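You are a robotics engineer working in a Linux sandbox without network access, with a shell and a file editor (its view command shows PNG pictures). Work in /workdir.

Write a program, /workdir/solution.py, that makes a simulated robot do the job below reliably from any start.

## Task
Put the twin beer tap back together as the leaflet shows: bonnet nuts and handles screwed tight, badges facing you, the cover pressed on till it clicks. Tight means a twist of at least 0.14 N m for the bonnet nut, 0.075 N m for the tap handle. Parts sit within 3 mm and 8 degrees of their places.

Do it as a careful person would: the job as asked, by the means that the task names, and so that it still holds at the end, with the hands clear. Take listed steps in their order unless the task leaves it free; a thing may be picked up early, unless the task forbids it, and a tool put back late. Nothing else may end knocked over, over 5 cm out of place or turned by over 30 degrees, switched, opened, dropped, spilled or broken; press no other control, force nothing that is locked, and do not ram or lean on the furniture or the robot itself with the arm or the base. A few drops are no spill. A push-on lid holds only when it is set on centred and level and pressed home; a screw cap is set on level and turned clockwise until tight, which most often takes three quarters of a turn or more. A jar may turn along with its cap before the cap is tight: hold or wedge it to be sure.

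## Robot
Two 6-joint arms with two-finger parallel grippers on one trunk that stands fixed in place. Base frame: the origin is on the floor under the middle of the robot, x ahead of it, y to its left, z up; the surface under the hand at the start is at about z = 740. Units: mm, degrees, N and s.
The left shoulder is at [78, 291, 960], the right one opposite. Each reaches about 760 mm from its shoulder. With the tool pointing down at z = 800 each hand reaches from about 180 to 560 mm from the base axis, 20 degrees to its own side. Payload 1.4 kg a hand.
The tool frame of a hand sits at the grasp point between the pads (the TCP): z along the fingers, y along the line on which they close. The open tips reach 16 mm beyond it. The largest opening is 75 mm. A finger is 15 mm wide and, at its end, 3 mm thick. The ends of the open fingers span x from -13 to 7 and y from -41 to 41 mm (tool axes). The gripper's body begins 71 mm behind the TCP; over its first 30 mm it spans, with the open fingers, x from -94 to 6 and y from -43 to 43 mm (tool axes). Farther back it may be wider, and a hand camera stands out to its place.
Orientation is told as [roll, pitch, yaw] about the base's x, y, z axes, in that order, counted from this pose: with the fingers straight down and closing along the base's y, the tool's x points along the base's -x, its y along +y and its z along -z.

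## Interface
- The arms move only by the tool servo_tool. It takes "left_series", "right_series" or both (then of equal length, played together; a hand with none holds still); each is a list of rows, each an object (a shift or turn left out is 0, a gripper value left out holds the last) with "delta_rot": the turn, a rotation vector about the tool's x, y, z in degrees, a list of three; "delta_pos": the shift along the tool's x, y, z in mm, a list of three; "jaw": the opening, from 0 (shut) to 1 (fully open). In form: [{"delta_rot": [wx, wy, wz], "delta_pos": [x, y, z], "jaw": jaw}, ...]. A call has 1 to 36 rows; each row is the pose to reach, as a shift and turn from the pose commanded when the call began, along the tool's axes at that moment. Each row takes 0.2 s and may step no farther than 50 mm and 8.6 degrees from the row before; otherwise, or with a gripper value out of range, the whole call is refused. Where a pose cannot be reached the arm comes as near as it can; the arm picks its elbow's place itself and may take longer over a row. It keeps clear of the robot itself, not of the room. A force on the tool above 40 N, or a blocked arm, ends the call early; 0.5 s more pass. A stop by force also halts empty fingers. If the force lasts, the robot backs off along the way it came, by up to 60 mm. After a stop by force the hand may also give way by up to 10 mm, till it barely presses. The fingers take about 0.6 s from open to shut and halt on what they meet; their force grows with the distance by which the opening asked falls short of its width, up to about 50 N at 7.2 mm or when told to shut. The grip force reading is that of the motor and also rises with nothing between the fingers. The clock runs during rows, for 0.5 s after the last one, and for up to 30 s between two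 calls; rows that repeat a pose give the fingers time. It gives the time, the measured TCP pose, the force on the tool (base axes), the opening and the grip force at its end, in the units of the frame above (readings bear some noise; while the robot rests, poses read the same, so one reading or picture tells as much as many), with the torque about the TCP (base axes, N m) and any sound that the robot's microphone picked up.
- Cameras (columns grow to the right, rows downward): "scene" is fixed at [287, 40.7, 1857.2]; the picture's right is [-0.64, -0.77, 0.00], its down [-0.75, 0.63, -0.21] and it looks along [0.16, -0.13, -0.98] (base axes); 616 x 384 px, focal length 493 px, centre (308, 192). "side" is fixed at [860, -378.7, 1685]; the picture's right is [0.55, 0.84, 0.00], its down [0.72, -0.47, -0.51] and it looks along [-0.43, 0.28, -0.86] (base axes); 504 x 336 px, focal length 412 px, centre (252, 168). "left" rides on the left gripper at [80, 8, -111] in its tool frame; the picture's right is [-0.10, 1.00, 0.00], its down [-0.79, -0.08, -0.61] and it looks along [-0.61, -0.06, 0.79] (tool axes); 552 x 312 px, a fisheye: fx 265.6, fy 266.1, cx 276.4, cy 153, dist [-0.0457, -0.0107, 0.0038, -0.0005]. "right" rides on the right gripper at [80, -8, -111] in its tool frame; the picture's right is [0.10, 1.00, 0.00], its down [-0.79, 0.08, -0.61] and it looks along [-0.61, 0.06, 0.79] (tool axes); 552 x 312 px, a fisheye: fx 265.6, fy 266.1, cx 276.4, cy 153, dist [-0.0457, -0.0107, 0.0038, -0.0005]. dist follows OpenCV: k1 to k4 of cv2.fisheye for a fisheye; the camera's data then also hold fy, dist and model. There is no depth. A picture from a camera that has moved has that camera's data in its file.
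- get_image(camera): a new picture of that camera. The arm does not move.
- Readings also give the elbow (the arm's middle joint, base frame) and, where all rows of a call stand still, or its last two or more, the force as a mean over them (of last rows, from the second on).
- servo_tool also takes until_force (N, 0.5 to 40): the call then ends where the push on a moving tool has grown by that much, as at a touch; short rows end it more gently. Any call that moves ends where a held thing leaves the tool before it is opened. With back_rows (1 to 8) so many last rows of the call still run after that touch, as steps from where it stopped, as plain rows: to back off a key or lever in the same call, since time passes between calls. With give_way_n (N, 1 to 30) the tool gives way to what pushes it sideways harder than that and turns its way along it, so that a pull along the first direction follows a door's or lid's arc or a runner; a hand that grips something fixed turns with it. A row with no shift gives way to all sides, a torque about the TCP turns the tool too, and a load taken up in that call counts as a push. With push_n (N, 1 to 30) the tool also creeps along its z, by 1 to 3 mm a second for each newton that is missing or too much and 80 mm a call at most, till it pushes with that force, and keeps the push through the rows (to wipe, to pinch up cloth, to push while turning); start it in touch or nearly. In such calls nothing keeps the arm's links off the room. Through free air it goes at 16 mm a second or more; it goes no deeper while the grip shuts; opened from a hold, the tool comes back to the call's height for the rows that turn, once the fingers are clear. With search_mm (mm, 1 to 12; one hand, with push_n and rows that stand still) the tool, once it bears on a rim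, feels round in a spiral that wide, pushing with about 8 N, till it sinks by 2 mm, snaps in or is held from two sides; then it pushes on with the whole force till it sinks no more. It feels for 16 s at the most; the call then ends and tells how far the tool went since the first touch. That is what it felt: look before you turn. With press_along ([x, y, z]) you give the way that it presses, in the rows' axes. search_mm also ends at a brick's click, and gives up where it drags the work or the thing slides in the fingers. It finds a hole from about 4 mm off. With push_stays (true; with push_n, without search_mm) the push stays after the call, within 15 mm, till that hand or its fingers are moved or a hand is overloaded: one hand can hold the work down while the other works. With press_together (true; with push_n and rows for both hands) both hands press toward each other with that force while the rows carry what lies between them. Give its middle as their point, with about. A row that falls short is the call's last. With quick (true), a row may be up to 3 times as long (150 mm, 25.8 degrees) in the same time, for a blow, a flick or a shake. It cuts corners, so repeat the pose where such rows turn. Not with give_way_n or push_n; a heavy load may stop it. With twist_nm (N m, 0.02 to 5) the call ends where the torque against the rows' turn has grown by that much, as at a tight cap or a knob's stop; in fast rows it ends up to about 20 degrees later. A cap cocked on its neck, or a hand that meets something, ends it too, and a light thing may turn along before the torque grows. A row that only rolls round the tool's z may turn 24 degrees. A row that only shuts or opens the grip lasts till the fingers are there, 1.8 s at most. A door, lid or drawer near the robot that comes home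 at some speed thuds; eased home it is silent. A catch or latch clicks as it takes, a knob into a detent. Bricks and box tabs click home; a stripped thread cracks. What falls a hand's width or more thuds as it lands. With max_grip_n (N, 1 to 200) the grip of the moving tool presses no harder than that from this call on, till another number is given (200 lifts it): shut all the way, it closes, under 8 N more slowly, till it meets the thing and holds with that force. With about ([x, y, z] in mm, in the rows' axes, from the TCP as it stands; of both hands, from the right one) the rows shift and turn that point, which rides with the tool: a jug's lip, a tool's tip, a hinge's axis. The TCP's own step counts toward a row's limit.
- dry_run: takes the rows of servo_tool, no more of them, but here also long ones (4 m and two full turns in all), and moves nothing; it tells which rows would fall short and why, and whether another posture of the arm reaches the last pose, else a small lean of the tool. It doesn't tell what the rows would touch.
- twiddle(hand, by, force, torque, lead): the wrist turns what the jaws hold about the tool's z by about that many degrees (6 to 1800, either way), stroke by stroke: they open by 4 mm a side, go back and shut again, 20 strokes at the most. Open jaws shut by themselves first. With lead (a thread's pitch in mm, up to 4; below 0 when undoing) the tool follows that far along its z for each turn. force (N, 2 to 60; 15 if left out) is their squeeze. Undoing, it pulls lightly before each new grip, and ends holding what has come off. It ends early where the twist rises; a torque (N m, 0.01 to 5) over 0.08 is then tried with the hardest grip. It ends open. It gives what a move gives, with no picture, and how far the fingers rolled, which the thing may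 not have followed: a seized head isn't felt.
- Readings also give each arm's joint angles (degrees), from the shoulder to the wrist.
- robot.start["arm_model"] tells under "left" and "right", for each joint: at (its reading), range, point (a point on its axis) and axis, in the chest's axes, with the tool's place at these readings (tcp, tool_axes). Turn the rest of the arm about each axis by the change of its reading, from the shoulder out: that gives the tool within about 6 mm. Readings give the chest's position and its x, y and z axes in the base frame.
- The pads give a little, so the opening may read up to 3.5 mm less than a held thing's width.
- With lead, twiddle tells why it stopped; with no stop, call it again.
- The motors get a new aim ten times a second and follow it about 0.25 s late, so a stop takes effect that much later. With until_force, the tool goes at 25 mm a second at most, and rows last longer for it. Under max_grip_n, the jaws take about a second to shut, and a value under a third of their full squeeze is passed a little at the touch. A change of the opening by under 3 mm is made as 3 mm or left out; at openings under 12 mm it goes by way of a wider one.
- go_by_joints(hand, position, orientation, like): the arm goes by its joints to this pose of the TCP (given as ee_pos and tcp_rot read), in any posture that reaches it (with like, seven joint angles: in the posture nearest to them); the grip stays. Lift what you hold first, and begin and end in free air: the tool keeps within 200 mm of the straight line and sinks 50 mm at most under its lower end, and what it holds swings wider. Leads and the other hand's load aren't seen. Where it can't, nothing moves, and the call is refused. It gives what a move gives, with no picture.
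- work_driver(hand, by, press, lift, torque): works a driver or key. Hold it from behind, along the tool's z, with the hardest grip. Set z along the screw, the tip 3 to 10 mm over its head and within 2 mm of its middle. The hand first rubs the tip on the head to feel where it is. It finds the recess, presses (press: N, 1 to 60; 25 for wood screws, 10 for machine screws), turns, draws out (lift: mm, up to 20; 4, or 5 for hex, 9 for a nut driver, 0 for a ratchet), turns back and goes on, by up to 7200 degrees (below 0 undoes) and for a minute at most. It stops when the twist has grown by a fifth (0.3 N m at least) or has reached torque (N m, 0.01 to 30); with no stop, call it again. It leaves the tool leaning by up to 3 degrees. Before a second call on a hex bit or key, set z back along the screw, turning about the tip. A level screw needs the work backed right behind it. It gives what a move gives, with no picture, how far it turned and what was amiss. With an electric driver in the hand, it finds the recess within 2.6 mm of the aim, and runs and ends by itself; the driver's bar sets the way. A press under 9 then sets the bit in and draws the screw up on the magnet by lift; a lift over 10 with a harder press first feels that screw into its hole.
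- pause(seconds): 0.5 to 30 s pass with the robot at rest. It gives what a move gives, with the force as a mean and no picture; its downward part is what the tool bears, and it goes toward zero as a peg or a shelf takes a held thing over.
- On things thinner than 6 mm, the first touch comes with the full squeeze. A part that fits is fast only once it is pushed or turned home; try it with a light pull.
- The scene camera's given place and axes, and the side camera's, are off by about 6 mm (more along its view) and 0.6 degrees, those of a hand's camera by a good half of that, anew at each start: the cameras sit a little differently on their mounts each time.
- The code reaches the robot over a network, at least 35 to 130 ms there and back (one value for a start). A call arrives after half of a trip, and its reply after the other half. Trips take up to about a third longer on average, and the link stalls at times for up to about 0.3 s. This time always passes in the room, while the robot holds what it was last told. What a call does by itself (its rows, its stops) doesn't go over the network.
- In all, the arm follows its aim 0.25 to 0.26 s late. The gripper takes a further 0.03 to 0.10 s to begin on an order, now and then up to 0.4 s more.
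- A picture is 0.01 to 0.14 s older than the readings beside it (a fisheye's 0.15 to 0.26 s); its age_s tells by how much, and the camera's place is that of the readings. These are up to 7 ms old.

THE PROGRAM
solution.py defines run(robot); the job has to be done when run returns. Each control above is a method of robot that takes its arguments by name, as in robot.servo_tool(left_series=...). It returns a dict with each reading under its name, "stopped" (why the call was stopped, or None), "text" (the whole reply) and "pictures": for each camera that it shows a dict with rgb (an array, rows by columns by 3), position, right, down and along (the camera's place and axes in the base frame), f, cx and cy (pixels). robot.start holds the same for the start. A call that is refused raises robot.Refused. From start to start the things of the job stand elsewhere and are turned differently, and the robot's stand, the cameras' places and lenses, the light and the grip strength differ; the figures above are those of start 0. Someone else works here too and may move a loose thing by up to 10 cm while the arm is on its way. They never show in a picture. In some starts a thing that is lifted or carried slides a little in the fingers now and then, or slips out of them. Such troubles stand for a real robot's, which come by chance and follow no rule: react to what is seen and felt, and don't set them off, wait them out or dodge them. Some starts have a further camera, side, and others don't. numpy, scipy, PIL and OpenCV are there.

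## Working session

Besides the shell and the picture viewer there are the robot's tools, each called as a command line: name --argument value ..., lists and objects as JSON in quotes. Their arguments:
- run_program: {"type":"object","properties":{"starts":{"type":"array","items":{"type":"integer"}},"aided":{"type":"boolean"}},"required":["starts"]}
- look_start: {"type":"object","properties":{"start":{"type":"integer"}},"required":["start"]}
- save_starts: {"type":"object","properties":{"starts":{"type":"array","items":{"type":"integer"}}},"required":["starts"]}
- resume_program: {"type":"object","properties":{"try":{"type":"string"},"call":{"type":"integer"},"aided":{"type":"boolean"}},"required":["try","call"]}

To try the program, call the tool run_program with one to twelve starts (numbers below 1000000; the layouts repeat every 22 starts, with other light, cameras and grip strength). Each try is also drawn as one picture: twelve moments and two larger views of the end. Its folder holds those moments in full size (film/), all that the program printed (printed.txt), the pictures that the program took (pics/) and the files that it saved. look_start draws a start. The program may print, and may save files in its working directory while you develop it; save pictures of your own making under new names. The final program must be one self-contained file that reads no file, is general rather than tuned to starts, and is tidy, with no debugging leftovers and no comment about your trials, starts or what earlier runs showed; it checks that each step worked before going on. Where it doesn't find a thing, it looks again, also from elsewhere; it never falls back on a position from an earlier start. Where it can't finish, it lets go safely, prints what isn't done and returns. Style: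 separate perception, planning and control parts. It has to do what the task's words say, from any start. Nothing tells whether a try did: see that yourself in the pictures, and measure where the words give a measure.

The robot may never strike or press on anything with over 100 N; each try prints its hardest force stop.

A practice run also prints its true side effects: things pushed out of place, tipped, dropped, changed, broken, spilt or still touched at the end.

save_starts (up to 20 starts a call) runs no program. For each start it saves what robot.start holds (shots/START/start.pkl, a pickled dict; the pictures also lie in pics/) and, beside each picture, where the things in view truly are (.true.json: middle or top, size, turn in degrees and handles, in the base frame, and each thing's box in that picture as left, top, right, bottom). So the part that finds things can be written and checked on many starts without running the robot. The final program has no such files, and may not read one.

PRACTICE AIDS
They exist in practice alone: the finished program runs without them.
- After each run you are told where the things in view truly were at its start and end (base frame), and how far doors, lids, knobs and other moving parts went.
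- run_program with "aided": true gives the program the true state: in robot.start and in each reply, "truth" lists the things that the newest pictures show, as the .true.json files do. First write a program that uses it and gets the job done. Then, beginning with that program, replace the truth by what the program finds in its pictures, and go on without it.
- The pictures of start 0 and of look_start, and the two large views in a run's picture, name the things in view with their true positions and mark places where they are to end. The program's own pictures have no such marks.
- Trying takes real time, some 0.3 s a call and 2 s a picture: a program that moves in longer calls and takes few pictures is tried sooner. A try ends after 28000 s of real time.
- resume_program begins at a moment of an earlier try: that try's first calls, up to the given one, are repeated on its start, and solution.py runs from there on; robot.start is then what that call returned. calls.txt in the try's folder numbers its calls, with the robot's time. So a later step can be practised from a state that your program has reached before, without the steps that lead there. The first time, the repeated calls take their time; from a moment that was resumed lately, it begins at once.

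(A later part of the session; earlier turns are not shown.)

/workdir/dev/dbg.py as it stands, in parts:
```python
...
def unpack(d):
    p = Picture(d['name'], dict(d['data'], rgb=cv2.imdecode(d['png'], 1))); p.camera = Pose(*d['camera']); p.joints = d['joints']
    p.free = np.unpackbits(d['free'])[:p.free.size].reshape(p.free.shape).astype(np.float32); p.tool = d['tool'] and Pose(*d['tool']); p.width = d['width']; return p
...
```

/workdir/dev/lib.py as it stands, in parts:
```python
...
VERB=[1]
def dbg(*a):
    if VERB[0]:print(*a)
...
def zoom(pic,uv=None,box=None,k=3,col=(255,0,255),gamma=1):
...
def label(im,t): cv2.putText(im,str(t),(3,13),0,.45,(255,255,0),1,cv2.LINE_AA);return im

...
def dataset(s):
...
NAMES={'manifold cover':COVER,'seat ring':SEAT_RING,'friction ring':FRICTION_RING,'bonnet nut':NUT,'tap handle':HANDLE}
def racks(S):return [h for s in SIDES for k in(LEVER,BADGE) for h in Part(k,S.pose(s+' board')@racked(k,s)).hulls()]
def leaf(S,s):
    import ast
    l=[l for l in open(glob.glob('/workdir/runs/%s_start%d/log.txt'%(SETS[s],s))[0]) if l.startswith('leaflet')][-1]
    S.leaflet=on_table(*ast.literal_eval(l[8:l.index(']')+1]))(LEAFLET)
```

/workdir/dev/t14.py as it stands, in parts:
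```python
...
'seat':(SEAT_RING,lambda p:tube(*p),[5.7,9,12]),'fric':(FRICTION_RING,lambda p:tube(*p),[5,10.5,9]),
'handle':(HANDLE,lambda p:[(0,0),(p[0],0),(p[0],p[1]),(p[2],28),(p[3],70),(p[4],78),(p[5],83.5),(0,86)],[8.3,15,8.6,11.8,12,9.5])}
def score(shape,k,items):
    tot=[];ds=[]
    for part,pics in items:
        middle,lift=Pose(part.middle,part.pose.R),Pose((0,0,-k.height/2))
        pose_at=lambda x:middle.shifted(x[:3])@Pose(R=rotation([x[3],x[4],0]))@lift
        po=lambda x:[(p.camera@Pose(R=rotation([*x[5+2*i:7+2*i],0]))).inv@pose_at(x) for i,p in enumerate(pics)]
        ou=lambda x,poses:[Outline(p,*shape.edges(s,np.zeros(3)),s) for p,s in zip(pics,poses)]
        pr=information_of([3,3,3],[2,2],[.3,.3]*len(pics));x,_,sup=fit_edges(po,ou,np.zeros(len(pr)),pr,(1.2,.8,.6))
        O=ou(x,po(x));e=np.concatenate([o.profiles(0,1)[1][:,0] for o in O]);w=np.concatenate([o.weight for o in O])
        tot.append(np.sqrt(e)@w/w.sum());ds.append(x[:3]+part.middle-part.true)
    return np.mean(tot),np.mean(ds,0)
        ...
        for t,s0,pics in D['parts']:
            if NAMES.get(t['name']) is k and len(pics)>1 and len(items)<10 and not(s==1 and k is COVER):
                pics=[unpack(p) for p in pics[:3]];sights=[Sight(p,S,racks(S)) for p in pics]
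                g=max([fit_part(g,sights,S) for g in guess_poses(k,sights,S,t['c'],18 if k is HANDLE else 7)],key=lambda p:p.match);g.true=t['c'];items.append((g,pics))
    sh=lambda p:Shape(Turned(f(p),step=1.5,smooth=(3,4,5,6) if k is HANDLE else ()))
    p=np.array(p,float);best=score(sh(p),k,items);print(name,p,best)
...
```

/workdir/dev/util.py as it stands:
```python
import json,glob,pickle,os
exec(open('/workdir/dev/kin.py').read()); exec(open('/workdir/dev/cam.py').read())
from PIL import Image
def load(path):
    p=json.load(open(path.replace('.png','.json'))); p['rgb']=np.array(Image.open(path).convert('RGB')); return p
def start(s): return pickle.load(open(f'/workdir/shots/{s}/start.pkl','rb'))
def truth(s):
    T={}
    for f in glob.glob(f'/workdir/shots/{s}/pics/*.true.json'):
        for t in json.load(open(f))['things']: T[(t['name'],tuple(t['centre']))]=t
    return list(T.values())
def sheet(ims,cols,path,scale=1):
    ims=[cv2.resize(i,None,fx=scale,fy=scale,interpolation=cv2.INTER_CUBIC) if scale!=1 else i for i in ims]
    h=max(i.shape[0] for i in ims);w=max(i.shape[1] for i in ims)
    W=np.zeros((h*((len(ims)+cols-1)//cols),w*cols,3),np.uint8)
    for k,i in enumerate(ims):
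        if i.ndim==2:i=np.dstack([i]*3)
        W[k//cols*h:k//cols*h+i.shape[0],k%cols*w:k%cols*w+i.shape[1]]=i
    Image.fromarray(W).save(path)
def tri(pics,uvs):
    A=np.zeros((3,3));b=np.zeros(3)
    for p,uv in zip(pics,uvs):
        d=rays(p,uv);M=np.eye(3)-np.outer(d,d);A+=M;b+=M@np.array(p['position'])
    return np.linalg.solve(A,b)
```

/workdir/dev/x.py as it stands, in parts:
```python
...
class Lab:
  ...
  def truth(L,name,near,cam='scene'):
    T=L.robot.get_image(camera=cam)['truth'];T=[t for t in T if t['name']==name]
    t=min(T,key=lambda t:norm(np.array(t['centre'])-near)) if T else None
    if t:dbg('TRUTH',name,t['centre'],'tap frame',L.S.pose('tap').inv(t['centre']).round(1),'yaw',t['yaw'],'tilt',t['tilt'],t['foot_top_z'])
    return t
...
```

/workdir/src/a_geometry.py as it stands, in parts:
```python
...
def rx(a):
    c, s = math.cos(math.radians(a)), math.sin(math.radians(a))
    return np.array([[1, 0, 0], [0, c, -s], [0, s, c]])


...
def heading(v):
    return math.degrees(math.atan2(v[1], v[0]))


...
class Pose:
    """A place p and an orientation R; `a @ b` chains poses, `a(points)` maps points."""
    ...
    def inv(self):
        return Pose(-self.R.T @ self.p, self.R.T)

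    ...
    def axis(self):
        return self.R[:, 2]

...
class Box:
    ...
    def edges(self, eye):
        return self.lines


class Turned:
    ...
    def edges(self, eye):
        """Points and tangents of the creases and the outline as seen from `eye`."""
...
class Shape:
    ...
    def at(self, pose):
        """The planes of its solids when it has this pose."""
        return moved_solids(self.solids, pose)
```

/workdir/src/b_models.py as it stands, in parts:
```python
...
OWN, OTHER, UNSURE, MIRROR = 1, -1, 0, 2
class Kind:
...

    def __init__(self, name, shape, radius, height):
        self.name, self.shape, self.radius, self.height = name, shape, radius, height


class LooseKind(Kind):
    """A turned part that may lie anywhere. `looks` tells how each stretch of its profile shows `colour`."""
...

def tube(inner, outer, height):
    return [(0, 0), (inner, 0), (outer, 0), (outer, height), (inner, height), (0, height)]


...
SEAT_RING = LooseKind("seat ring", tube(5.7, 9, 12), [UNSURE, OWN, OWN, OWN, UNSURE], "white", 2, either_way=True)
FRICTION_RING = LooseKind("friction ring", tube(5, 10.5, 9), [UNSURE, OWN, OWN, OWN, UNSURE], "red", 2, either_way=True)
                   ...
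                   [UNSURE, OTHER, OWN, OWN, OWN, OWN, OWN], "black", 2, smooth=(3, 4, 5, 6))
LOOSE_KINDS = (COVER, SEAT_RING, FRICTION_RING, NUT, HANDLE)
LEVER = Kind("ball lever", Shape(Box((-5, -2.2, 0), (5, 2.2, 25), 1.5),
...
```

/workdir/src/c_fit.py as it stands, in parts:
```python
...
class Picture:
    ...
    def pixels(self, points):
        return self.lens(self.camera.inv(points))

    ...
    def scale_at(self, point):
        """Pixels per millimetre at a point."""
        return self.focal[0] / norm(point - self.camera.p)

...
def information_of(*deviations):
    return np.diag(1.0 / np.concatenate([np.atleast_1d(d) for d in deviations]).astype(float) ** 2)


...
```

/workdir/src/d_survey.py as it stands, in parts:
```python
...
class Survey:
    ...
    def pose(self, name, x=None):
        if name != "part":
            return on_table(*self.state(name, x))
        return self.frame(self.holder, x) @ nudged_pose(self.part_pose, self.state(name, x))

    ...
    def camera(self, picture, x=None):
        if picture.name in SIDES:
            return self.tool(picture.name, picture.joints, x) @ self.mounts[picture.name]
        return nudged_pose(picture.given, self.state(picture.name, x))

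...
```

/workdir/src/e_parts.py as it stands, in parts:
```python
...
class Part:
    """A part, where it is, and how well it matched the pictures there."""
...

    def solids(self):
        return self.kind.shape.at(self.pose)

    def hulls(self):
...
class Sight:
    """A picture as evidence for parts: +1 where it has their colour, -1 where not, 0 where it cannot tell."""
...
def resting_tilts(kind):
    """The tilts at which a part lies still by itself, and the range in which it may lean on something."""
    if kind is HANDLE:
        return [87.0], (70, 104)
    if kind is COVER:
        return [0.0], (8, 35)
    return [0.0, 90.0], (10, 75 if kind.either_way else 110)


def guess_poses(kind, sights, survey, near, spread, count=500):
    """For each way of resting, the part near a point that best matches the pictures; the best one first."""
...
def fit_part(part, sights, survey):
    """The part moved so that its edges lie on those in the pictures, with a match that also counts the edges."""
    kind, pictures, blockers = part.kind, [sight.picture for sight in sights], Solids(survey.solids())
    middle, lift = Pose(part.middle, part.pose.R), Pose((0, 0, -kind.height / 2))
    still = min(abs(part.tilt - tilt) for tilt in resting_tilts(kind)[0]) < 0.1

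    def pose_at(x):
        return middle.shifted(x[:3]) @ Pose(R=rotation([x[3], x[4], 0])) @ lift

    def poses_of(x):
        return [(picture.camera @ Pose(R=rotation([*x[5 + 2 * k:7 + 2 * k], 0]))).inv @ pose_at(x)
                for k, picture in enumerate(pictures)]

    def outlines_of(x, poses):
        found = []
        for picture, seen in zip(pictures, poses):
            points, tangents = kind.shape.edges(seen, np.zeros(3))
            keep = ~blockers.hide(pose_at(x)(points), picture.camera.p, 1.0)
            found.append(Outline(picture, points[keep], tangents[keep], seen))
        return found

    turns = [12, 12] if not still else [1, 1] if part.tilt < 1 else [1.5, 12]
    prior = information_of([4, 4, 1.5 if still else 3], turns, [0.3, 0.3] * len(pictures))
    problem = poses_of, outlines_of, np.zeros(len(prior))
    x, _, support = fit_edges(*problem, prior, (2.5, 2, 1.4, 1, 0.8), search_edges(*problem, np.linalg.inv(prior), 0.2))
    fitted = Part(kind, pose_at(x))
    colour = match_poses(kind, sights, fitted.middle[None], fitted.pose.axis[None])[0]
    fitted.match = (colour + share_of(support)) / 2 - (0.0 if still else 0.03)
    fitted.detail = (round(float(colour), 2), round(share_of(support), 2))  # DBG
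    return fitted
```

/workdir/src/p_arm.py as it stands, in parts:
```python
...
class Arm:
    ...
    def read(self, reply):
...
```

View /workdir/v/a.png

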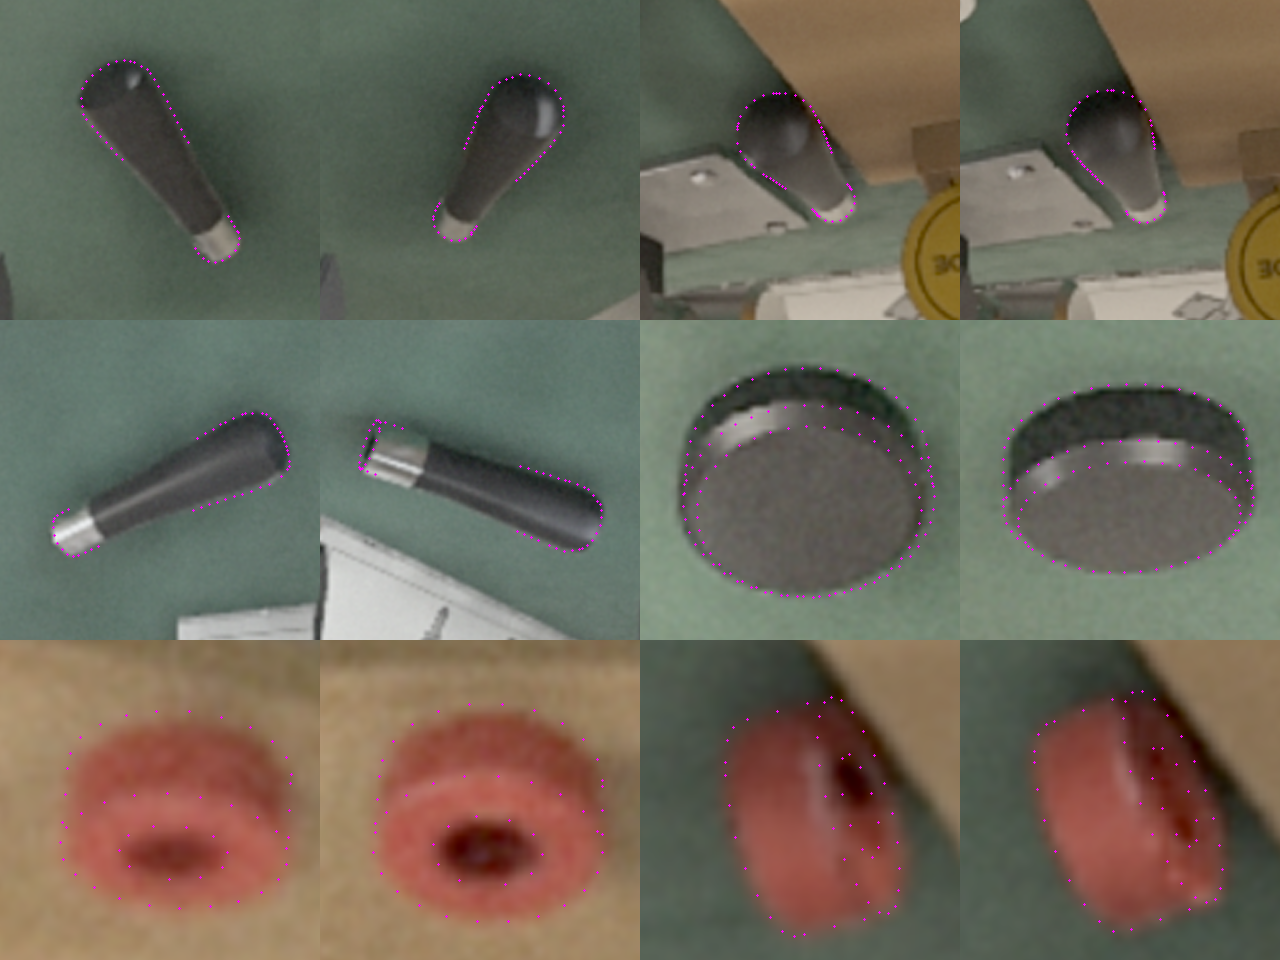

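```bash
cd /workdir/dev && cat > t15.py <<'E'
from lib import *
VERB[0]=0;ims=[]
for s,k,n in((15,SEAT_RING,0),(15,SEAT_RING,1),(0,SEAT_RING,1),(14,SEAT_RING,0),(18,FRICTION_RING,0),(6,FRICTION_RING,0)):
    D,S=dataset(s);leaf(S,s)
    t,s0,pics=[a for a in D['parts'] if NAMES.get(a[0]['name']) is k and len(a[2])>1][n]
    pics=[unpack(p) for p in pics];sights=[Sight(p,S,racks(S)) for p in pics]
    g=max([fit_part(g,sights,S) for g in guess_poses(k,sights,S,t['c'],7)],key=lambda p:p.match)
    for p in (pics*3)[:3]:
        uv=p.pixels(g.middle);r=16*p.scale_at(g.middle)
        ims.append(label(zoom(p,None,(uv[0]-r,uv[1]-r,uv[0]+r,uv[1]+r),200/(2*r),gamma=.8)[:190,:190].copy(),'%d t%d'%(s,t['tilt'])))
sheet(ims,6,'/workdir/v/a.png')
for s in range(20):print(s,[(t['name'][:4],t['tilt']) for t in truth(s) if t['name'] in NAMES and t['tilt']>0 and 'handle' not in t['name']],end=' ')
E
python t15.py
```

```text
0 [('seat', 90)] 1 [('fric', 48)] 2 [('bonn', 21)] 3 [] 4 [] 5 [('fric', 31)] 6 [('bonn', 90)] 7 [] 8 [] 9 [] 10 [('seat', 90)] 11 [('bonn', 12)] 12 [('seat', 90)] 13 [('bonn', 90)] 14 [('seat', 40), ('bonn', 90)] 15 [('seat', 180)] 16 [] 17 [('bonn', 90)] 18 [('fric', 90)] 19 [('seat', 90)] 
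```

View /workdir/v/a.png

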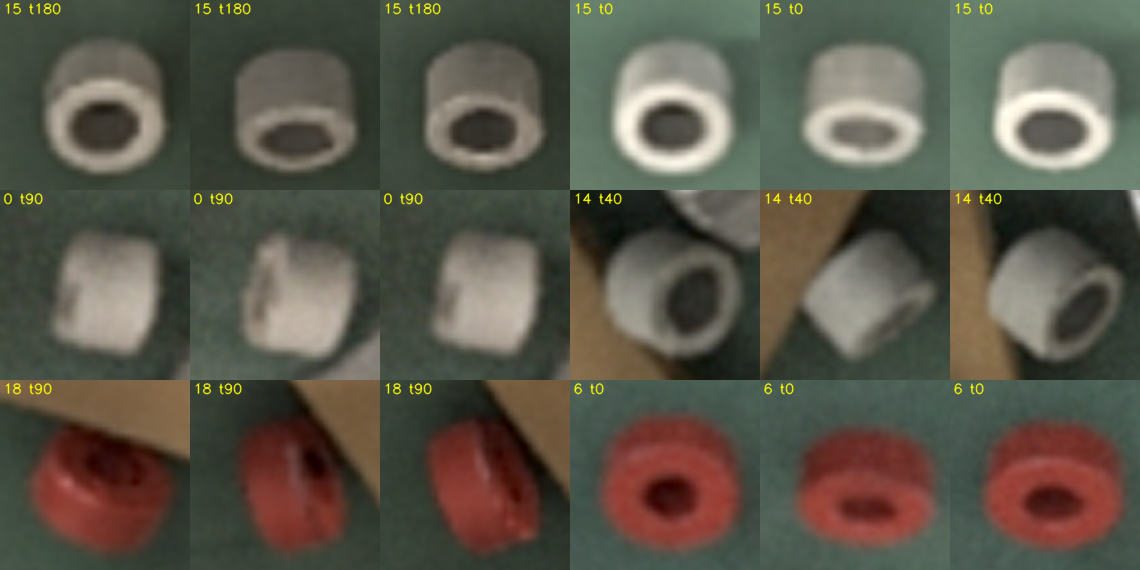

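```bash
cd /workdir && python - <<'E'
p='src/b_models.py';s=open(p).read()
a=s.index('def tube(');b=s.index('LOOSE_KINDS =')
s=s[:a]+'''COVER = LooseKind("cover", [(0, 0), (21.8, 0), (21.8, 10.8), (18.8, 14), (0, 14)], [OWN] * 4, "grey", 1)
SEAT_RING = LooseKind("seat ring", [(0, 0), (5.3, 0), (8.9, 0), (8.9, 11.8), (5.3, 11.8), (0, 11.8)],
                      [UNSURE, OWN, OWN, OWN, UNSURE], "white", 2, either_way=True)
FRICTION_RING = LooseKind("friction ring", [(0, 0), (7.3, 0), (10.3, 0), (10.3, 8.5), (4.3, 8.5), (0, 8.5)],
                          [UNSURE, OWN, OWN, OWN, UNSURE], "red", 2)
NUT = LooseKind("bonnet nut", [(0, 0), (13.7, 0), (17, 0), (17, 32.8), (15, 35), (5, 35), (0, 35)],
                [OWN, MIRROR, MIRROR, MIRROR, MIRROR, UNSURE], "grey", 2)
HANDLE = LooseKind("handle", [(0, 0), (8, 0), (8, 14), (7.1, 14), (11.6, 74), (11.6, 79), (9.5, 83.5), (0, 86)],
                   [UNSURE, OTHER, UNSURE, OWN, OWN, OWN, OWN], "black", 2, smooth=(3, 4, 5, 6))
'''+s[b:]
s=s.replace('''    def __init__(self, name, shape, radius, height):
        self.name, self.shape, self.radius, self.height = name, shape, radius, height
''','''    either_way = False

    def __init__(self, name, shape, radius, height):
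        self.name, self.shape, self.radius, self.height = name, shape, radius, height
''')
open(p,'w').write(s)
p='src/e_parts.py';s=open(p).read()
s=s.replace('(10, 75 if kind.either_way else 110)','(10, 75 if kind.height < 20 else 110)')
s=s.replace('''    def solids(self):
        return self.kind.shape.at(self.pose)
''','''    def flipped(self):
        return Part(self.kind, self.pose @ Pose((0, 0, self.kind.height), rx(180)), self.match)

    def solids(self):
        return self.kind.shape.at(self.pose)
''')
s+='''

def measure_part(kind, near, spread, sights, survey):
    """The part of this kind near a point that fits close pictures best."""
    guesses = guess_poses(kind, sights, survey, near, spread)
    if kind in (NUT, FRICTION_RING):
        guesses += [guess.flipped() for guess in guesses if guess.tilt > 45 or kind is FRICTION_RING]
    if kind is NUT:
        guesses.append(min(guesses, key=lambda guess: guess.tilt).flipped())
    fits = [fit_part(guess, sights, survey) for guess in guesses if guess.match > 0.2]
    dbg("measure", kind.name, [(round(f.tilt), round(heading(f.pose.axis)), *f.detail) for f in fits])  # DBG
    return max(fits, key=lambda part: part.match, default=guesses[0])
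'''
s=s.replace('''    still = min(abs(part.tilt - tilt) for tilt in resting_tilts(kind)[0]) < 0.1
''','''    still = min(abs(part.tilt - tilt) for tilt in resting_tilts(kind)[0] + [180]) < 0.1
''').replace('[1, 1] if part.tilt < 1 else','[1, 1] if abs(part.pose.axis[2]) > 0.9 else')
open(p,'w').write(s)
E
cat > dev/t13.py <<'E'
from lib import *
VERB[0]=0
for s in map(int,sys.argv[2:]):
    D,S=dataset(s);leaf(S,s)
    for t,s0,pics in D['parts']:
        k=NAMES.get(t['name'])
        if not k or sys.argv[1] not in k.name or not pics:continue
        t0=time.time();pics=[unpack(p) for p in pics[:2]];sights=[Sight(p,S,racks(S)) for p in pics];L=[];dbg=lambda *a:L.append(a[2])
        f=measure_part(k,t['c']+[4,-3,0],18 if k is HANDLE else 7,sights,S);dbg=lambda *a:0
        o=[round(float(measure_part(j,t['c'],18 if j is HANDLE else 7,sights,S).match),2) for j in LOOSE_KINDS if j is not k]
        print(s,k.name[:4],'t%d/%d'%(f.tilt,t['tilt']),len(pics),(f.middle-t['c']).round(1),'%.2f'%f.match,L[0] if k is FRICTION_RING or t['tilt']>1 and k is NUT else '','others',o)
E
cd dev; (python t13.py '' 0 1 4 6 > /tmp/a 2>&1 & python t13.py '' 13 14 15 18 > /tmp/b 2>&1; wait; cat /tmp/a /tmp/b | sort -k2,2 -s | sed 's/np.float64//g; s/, /,/g')
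```

```text
                                                                                                       ~^^^
                                                                                                       ~^^^
  File "/workdir/dev/t13.py",line 11,in <module>
  File "/workdir/dev/t13.py",line 11,in <module>
Traceback (most recent call last):
Traceback (most recent call last):
0 hand t99/97 2 [ 1.6  2.3 -2.2] 0.74  others [0.52,0.04,0.0,0.47]
    print(s,k.name[:4],'t%d/%d'%(f.tilt,t['tilt']),len(pics),(f.middle-t['c']).round(1),'%.2f'%f.match,L[0] if k is FRICTION_RING or t['tilt']>1 and k is NUT else '','others',o)
    print(s,k.name[:4],'t%d/%d'%(f.tilt,t['tilt']),len(pics),(f.middle-t['c']).round(1),'%.2f'%f.match,L[0] if k is FRICTION_RING or t['tilt']>1 and k is NUT else '','others',o)
IndexError: list index out of range
IndexError: list index out of range
0 seat t0/0 2 [-0.1 -0.9 -0.3] 0.85  others [0.28,0.0,0.27,0.09]
```

```bash
cd /workdir/dev; sed -i 's/^VERB\[0\]=0/import lib/; s/;dbg=lambda/;lib.dbg=lambda/g' t13.py; (python t13.py '' 0 1 4 6 > /tmp/a 2>&1 & python t13.py '' 13 14 15 18 > /tmp/b 2>&1; wait; cat /tmp/a /tmp/b | sort -k2,2 -s | sed 's/np.float64//g; s/, /,/g')
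```

```text
0 bonn t0/0 2 [0.5 1.  0. ] 0.82  others [0.42,0.35,0.0,0.15]
0 bonn t0/0 2 [0.5 0.4 0.3] 0.79  others [0.39,0.26,0.0,0.46]
1 bonn t1/0 2 [ 0.9 -0.4  0. ] 0.79  others [0.46,0.36,0.0,0.38]
1 bonn t0/0 2 [-0.6  0.5  0.5] 0.81  others [0.44,0.29,0.0,0.13]
4 bonn t0/0 2 [ 0.5 -0.9  0.4] 0.80  others [0.53,0.32,0.3,0.32]
4 bonn t0/0 2 [-0.1  0.8  1.2] 0.80  others [0.5,0.47,0.0,0.06]
6 bonn t89/90 2 [0.2 1.3 0.2] 0.76 [(90,83,0.8,0.73),(90,83,0.8,0.73),(1,-103,0.46,0.41),(90,-97,0.76,0.68),(90,-97,0.77,0.67),(179,-20,0.46,0.43)] others [0.63,0.47,0.0,0.26]
6 bonn t0/0 2 [-0.5  0.8  0.2] 0.81  others [0.51,0.45,0.0,0.15]
13 bonn t89/90 2 [-0.6 -0.7  0.3] 0.74 [(90,155,0.84,0.65),(90,155,0.84,0.65),(2,-172,0.75,0.42),(91,-25,0.54,0.58),(91,-25,0.54,0.58),(179,-60,0.68,0.41)] others [0.48,0.37,0.0,0.12]
14 bonn t90/90 2 [-1.7 -0.2  1.6] 0.74 [(90,100,0.86,0.63),(90,100,0.86,0.63),(1,-15,0.76,0.46),(89,-80,0.71,0.6),(88,-81,0.71,0.6),(179,93,0.73,0.41)] others [0.53,0.39,0.0,0.14]
14 bonn t0/0 2 [ 0.9  0.6 -0.5] 0.81  others [0.42,0.37,0.0,0.11]
15 bonn t0/0 2 [ 1.3 -0.8 -0.1] 0.81  others [0.43,0.25,0.0,0.1]
15 bonn t0/0 2 [ 0.7  1.7 -1.2] 0.81  others [0.44,0.38,0.0,0.1]
18 bonn t0/0 2 [-0.6  0.6  0.6] 0.77  others [0.46,0.41,0.0,0.09]
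18 bonn t0/0 2 [-0.6 -0.4  0.5] 0.79  others [0.37,0.46,0.0,0.2]
0 cove t0/0 2 [ 0.4  0.8 -0.2] 0.80  others [0.09,0.0,0.48,0.48]
1 cove t0/0 2 [-0.1 -0.2 -0.7] 0.52  others [0.07,0.0,0.34,0.34]
4 cove t0/0 2 [ 0.2  0.2 -0.3] 0.79  others [0.1,0.0,0.43,0.4]
6 cove t0/0 2 [ 1.1  0.8 -1.1] 0.75  others [0.05,0.0,0.49,0.38]
13 cove t0/0 2 [ 1.5  2.  -1.4] 0.75  others [0.01,0.0,0.49,0.48]
14 cove t0/0 1 [-0.3  1.4 -0.6] 0.75  others [0.05,0.0,0.72,0.44]
15 cove t0/0 2 [ 1.3 -0.6 -0.9] 0.78  others [0.02,0.0,0.46,0.48]
18 cove t0/0 2 [ 0.2 -0.1 -1.1] 0.78  others [0.11,0.0,0.47,0.48]
0 fric t0/0 2 [ 0.3  1.4 -0.3] 0.86 [(1,-155,0.91,0.81),(2,-154,0.91,0.81),(88,144,0.66,0.51),(179,32,0.87,0.61),(177,40,0.85,0.62),(91,-35,0.64,0.45)] others [0.09,0.01,0.1,0.08]
4 fric t0/0 2 [ 0.4  0.9 -0.2] 0.86 [(0,-177,0.88,0.84),(1,-174,0.88,0.84),(90,118,0.71,0.38),(180,10,0.87,0.66),(178,6,0.86,0.66),(90,-62,0.72,0.39)] others [0.08,0.0,0.1,0.4]
6 fric t0/0 2 [ 0.1  0.8 -0. ] 0.88 [(0,-92,0.91,0.85),(0,-72,0.91,0.85),(90,138,0.67,0.34),(180,90,0.9,0.65),(156,1,0.79,0.59),(90,-39,0.67,0.38)] others [0.08,0.01,0.13,0.09]
6 fric t0/0 2 [ 0.2  0.6 -0.1] 0.87 [(1,-118,0.9,0.84),(2,-116,0.89,0.85),(90,154,0.68,0.33),(179,65,0.88,0.63),(177,67,0.86,0.64),(90,-18,0.63,0.45)] others [0.08,0.03,0.11,0.08]
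13 fric t0/0 2 [ 1.5  0.5 -0.7] 0.90 [(0,152,0.95,0.84),(1,123,0.95,0.84),(90,-120,0.73,0.49),(180,-14,0.95,0.65),(178,-45,0.95,0.65),(89,59,0.74,0.51)] others [0.03,0.0,0.08,0.06]
13 fric t0/0 2 [ 0.5  0.8 -0.2] 0.85 [(1,-148,0.89,0.81),(2,-146,0.88,0.82),(90,-169,0.78,0.53),(179,30,0.87,0.61),(177,33,0.85,0.62),(91,15,0.72,0.49)] others [0.3,0.37,0.12,0.75]
14 fric t0/0 1 [ 1.  -0.8  0.4] 0.84 [(0,176,0.85,0.83),(91,1,0.86,0.55),(22,-176,0.9,0.8),(180,-2,0.83,0.57),(90,-180,0.84,0.57),(148,0,0.89,0.61)] others [0.1,0.04,0.14,0.11]
14 fric t0/0 1 [ 0.5 -0.5  0.7] 0.85 [(90,-159,0.86,0.59),(0,-160,0.87,0.83),(22,-157,0.91,0.79),(90,21,0.85,0.56),(180,20,0.85,0.56),(148,23,0.9,0.6)] others [0.1,0.0,0.16,0.11]
15 fric t0/0 2 [ 0.4  0.4 -0.1] 0.89 [(0,-145,0.95,0.84),(1,-159,0.95,0.84),(90,-179,0.87,0.55),(180,31,0.95,0.64),(178,25,0.95,0.64),(90,0,0.86,0.48)] others [0.05,0.0,0.16,0.74]
18 fric t89/90 2 [-0.2 -0.7  0.3] 0.78 [(90,100,0.92,0.64),(89,-78,0.88,0.64),(1,155,0.69,0.46),(90,-78,0.88,0.65),(88,101,0.91,0.65),(180,90,0.58,0.44)] others [0.09,0.0,0.09,0.11]
0 hand t99/97 2 [ 1.6  2.3 -2.2] 0.74  others [0.52,0.04,0.0,0.47]
0 hand t88/87 2 [ 4.5  1.3 -2.1] 0.74  others [0.33,0.55,0.0,0.33]
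1 hand t86/87 2 [ 1.1 -0.7 -1.9] 0.72  others [0.4,0.14,0.0,0.43]
1 hand t89/87 2 [ 0.3  1.6 -0.7] 0.77  others [0.58,0.0,0.0,0.41]
4 hand t88/87 2 [ 0.3  0.2 -1. ] 0.75  others [0.54,0.08,0.0,0.37]
6 hand t88/87 2 [ 5.  -2.7 -1.3] 0.78  others [0.53,0.07,0.0,0.48]
13 hand t87/87 2 [ 1.7  1.2 -1.5] 0.76  others [0.47,0.18,0.01,0.41]
14 hand t87/86 2 [ 4.5 -0.2 -1.7] 0.74  others [0.33,0.48,0.0,0.39]
14 hand t88/87 2 [ 2.5  3.3 -2.6] 0.69  others [0.56,0.51,0.0,0.34]
15 hand t86/87 2 [-4.8  1.3  2.7] 0.78  others [0.53,0.4,0.0,0.48]
15 hand t87/87 2 [ 1.7  2.3 -2.1] 0.77  others [0.43,0.0,0.0,0.39]
18 hand t87/87 2 [ 1.1  0.5 -1.2] 0.81  others [0.32,0.06,0.0,0.4]
0 seat t0/0 2 [-0.1 -0.9 -0.3] 0.85  others [0.28,0.0,0.27,0.09]
0 seat t89/90 2 [-0.2 -0.1  0.1] 0.76  others [0.5,0.0,0.53,0.33]
1 seat t0/0 2 [-0.1  0.3  0. ] 0.88  others [0.29,0.0,0.28,0.06]
1 seat t0/0 2 [-0.6 -0.1 -0. ] 0.79  others [0.23,0.0,0.27,0.09]
4 seat t0/0 2 [-1.  -0.6 -0.3] 0.77  others [0.25,0.0,0.21,0.71]
4 seat t0/0 2 [-0.2  0.3 -0.7] 0.88  others [0.3,0.0,0.27,0.16]
6 seat t0/0 1 [-0.4 -0.7 -0.5] 0.83  others [0.38,0.0,0.23,0.11]
6 seat t0/0 2 [-1.1  1.1 -0.1] 0.89  others [0.26,0.0,0.28,0.07]
13 seat t0/0 2 [ 0.9 -0.  -0.5] 0.88  others [0.31,0.0,0.32,0.05]
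13 seat t0/0 2 [-0.1 -0.4  0.1] 0.81  others [0.4,0.01,0.36,0.12]
14 seat t38/40 2 [ 0.6 -0.1  1. ] 0.75  others [0.29,0.0,0.3,0.18]
14 seat t0/0 2 [-0.3  0.2 -0.5] 0.89  others [0.31,0.0,0.32,0.04]
15 seat t1/180 2 [-0.4 -0.4 -0.1] 0.84  others [0.32,0.0,0.21,0.43]
15 seat t0/0 2 [ 1.8  0.8 -1.6] 0.89  others [0.26,0.0,0.23,0.05]
18 seat t1/0 2 [ 0.1 -0.1 -0.3] 0.88  others [0.23,0.0,0.27,0.08]
18 seat t0/0 1 [-0.9  0.7  0. ] 0.85  others [0.28,0.0,0.3,0.18]
```

```bash
cd /workdir/dev && cat > t15.py <<'E'
from lib import *
VERB[0]=0;ims=[]
for s,k,n in((0,HANDLE,1),(6,HANDLE,0),(14,HANDLE,0),(1,HANDLE,1)):
    D,S=dataset(s);leaf(S,s)
    t,s0,pics=[a for a in D['parts'] if NAMES.get(a[0]['name']) is k and len(a[2])>1][n]
    pics=[unpack(p) for p in pics];sights=[Sight(p,S,racks(S)) for p in pics]
    g=measure_part(k,t['c'],18,sights,S);print(g.pose.inv(t['c'])-[0,0,43])
    for p in pics[-2:]:
        uv=p.pixels(g.middle);r=int((k.height/2+k.radius*.8)*p.scale_at(g.middle)*1.0);k_=320/(2*r)
        ims.append(zoom(p,p.pixels(g.pose(k.shape.edges(g.pose,p.camera.p)[0]))[::2],(uv[0]-r,uv[1]-r,uv[0]+r,uv[1]+r),max(k_,3),gamma=.6)[:320,:320])
sheet(ims,4,'/workdir/v/a.png')
E
python t15.py
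```

```text
[-1.37  2.18 -4.33]
[-4.03  1.16 -3.06]
[-1.89  1.86 -3.96]
[ 0.74  0.69 -1.37]
```

View /workdir/v/a.png

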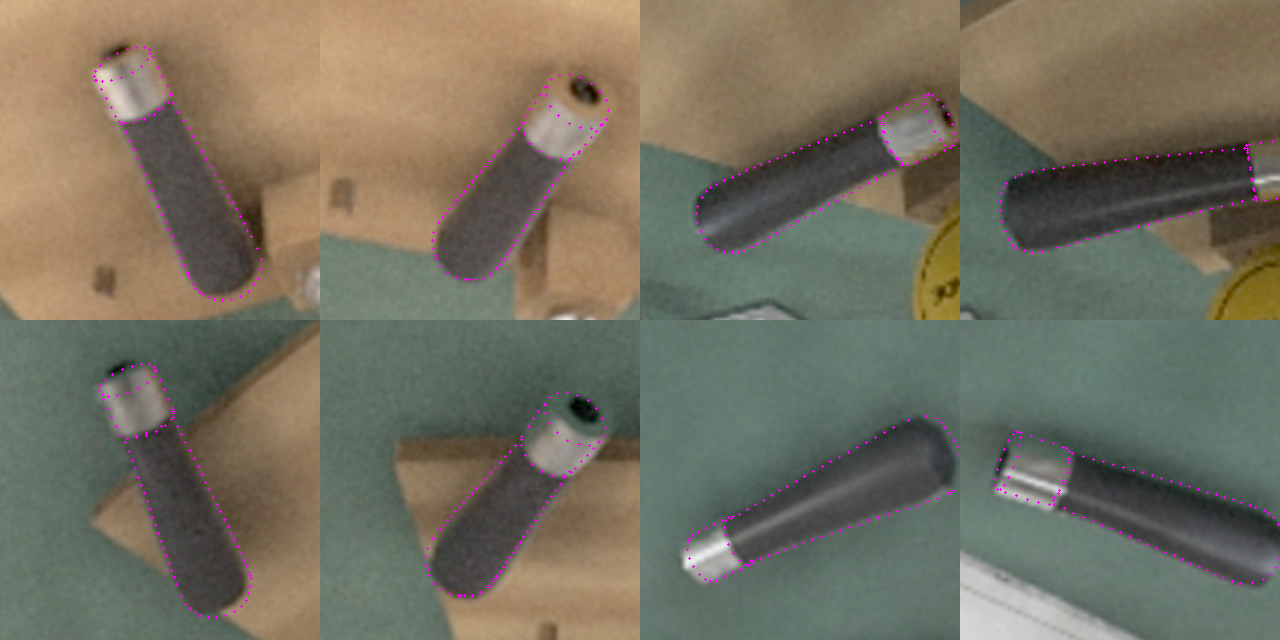

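```bash
cd /workdir/dev && python - <<'E'
s=open('t14.py').read()
s=s.replace("lambda p:[(0,0),(p[0],0),(p[0],p[1]),(p[2],28),(p[3],70),(p[4],78),(p[5],83.5),(0,86)],[8.3,15,8.6,11.8,12,9.5])","lambda p:[(0,p[8]),(p[7],p[8]),(p[0],p[8]),(p[0],p[1]),(p[2],p[1]),(p[3],p[4]),(p[5],p[6]),(0,p[9])],[8,14,7.1,11.5,77,8,83,4,0,85])")
s=s.replace("middle,lift=Pose(part.middle,part.pose.R)","middle,lift=Pose(part.true+[.3,.3,-.2],part.pose.R)").replace("information_of([3,3,3]","information_of([.7,.7,.3]").replace("x[:3]+part.middle-part.true","x[:3]").replace("smooth=(3,4,5,6)","smooth=(4,5,6)").replace("len(items)<10","len(items)<14")
open('t14.py','w').write(s)
E
python t14.py handle
```

```text
handle [ 8.  14.   7.1 11.5 77.   8.  83.   4.   0.  85. ] (np.float64(0.27920578323743295), array([-0.2 ,  0.14,  0.03]))
handle [ 7.  16.4  7.5 11.5 82.2  9.6 83.8  4.2 -0.8 87.6] (np.float64(0.3013268878800489), array([ 0.32,  0.08, -0.07]))
```

```bash
cd /workdir && python - <<'E'
p='src/b_models.py';s=open(p).read()
a=s.index('HANDLE = Loose');b=s.index('LOOSE_KINDS =')
s=s[:a]+'''HANDLE = LooseKind("handle", [(0, 0), (4.2, 0), (7.8, 0), (7.8, 15), (7.2, 15), (11.5, 80), (8.5, 84), (0, 86)],
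                   [UNSURE, UNSURE, OTHER, UNSURE, OWN, OWN, OWN], "black", 2, smooth=(4, 5, 6))
'''+s[b:]
open(p,'w').write(s)
E
cd dev; sed -i "s/o=\[round.*/o=''/" t13.py; python t13.py handle 0 1 4 6 13 14 15 18
```

```text
0 hand t98/97 2 [-0.6  0.8  0.1] 0.76  others 
0 hand t87/87 2 [ 0.8  1.2 -0.5] 0.76  others 
1 hand t87/87 2 [ 0.5 -0.1 -1. ] 0.76  others 
1 hand t88/87 2 [-0.7 -0.1  0.5] 0.79  others 
4 hand t88/87 2 [-0.6  0.2 -0.3] 0.77  others 
6 hand t87/87 2 [ 1.7 -0.9  0.2] 0.77  others 
13 hand t87/87 2 [ 1.5  0.8 -1.5] 0.76  others 
14 hand t86/86 2 [ 1.   1.3 -0.2] 0.79  others 
14 hand t88/87 2 [ 1.8  2.1 -1.6] 0.70  others 
15 hand t86/87 2 [-5.9  1.8  3.3] 0.78  others 
15 hand t87/87 2 [ 0.5  1.4 -0.8] 0.78  others 
18 hand t87/87 2 [ 0.4  0.3 -0.6] 0.82  others 
```

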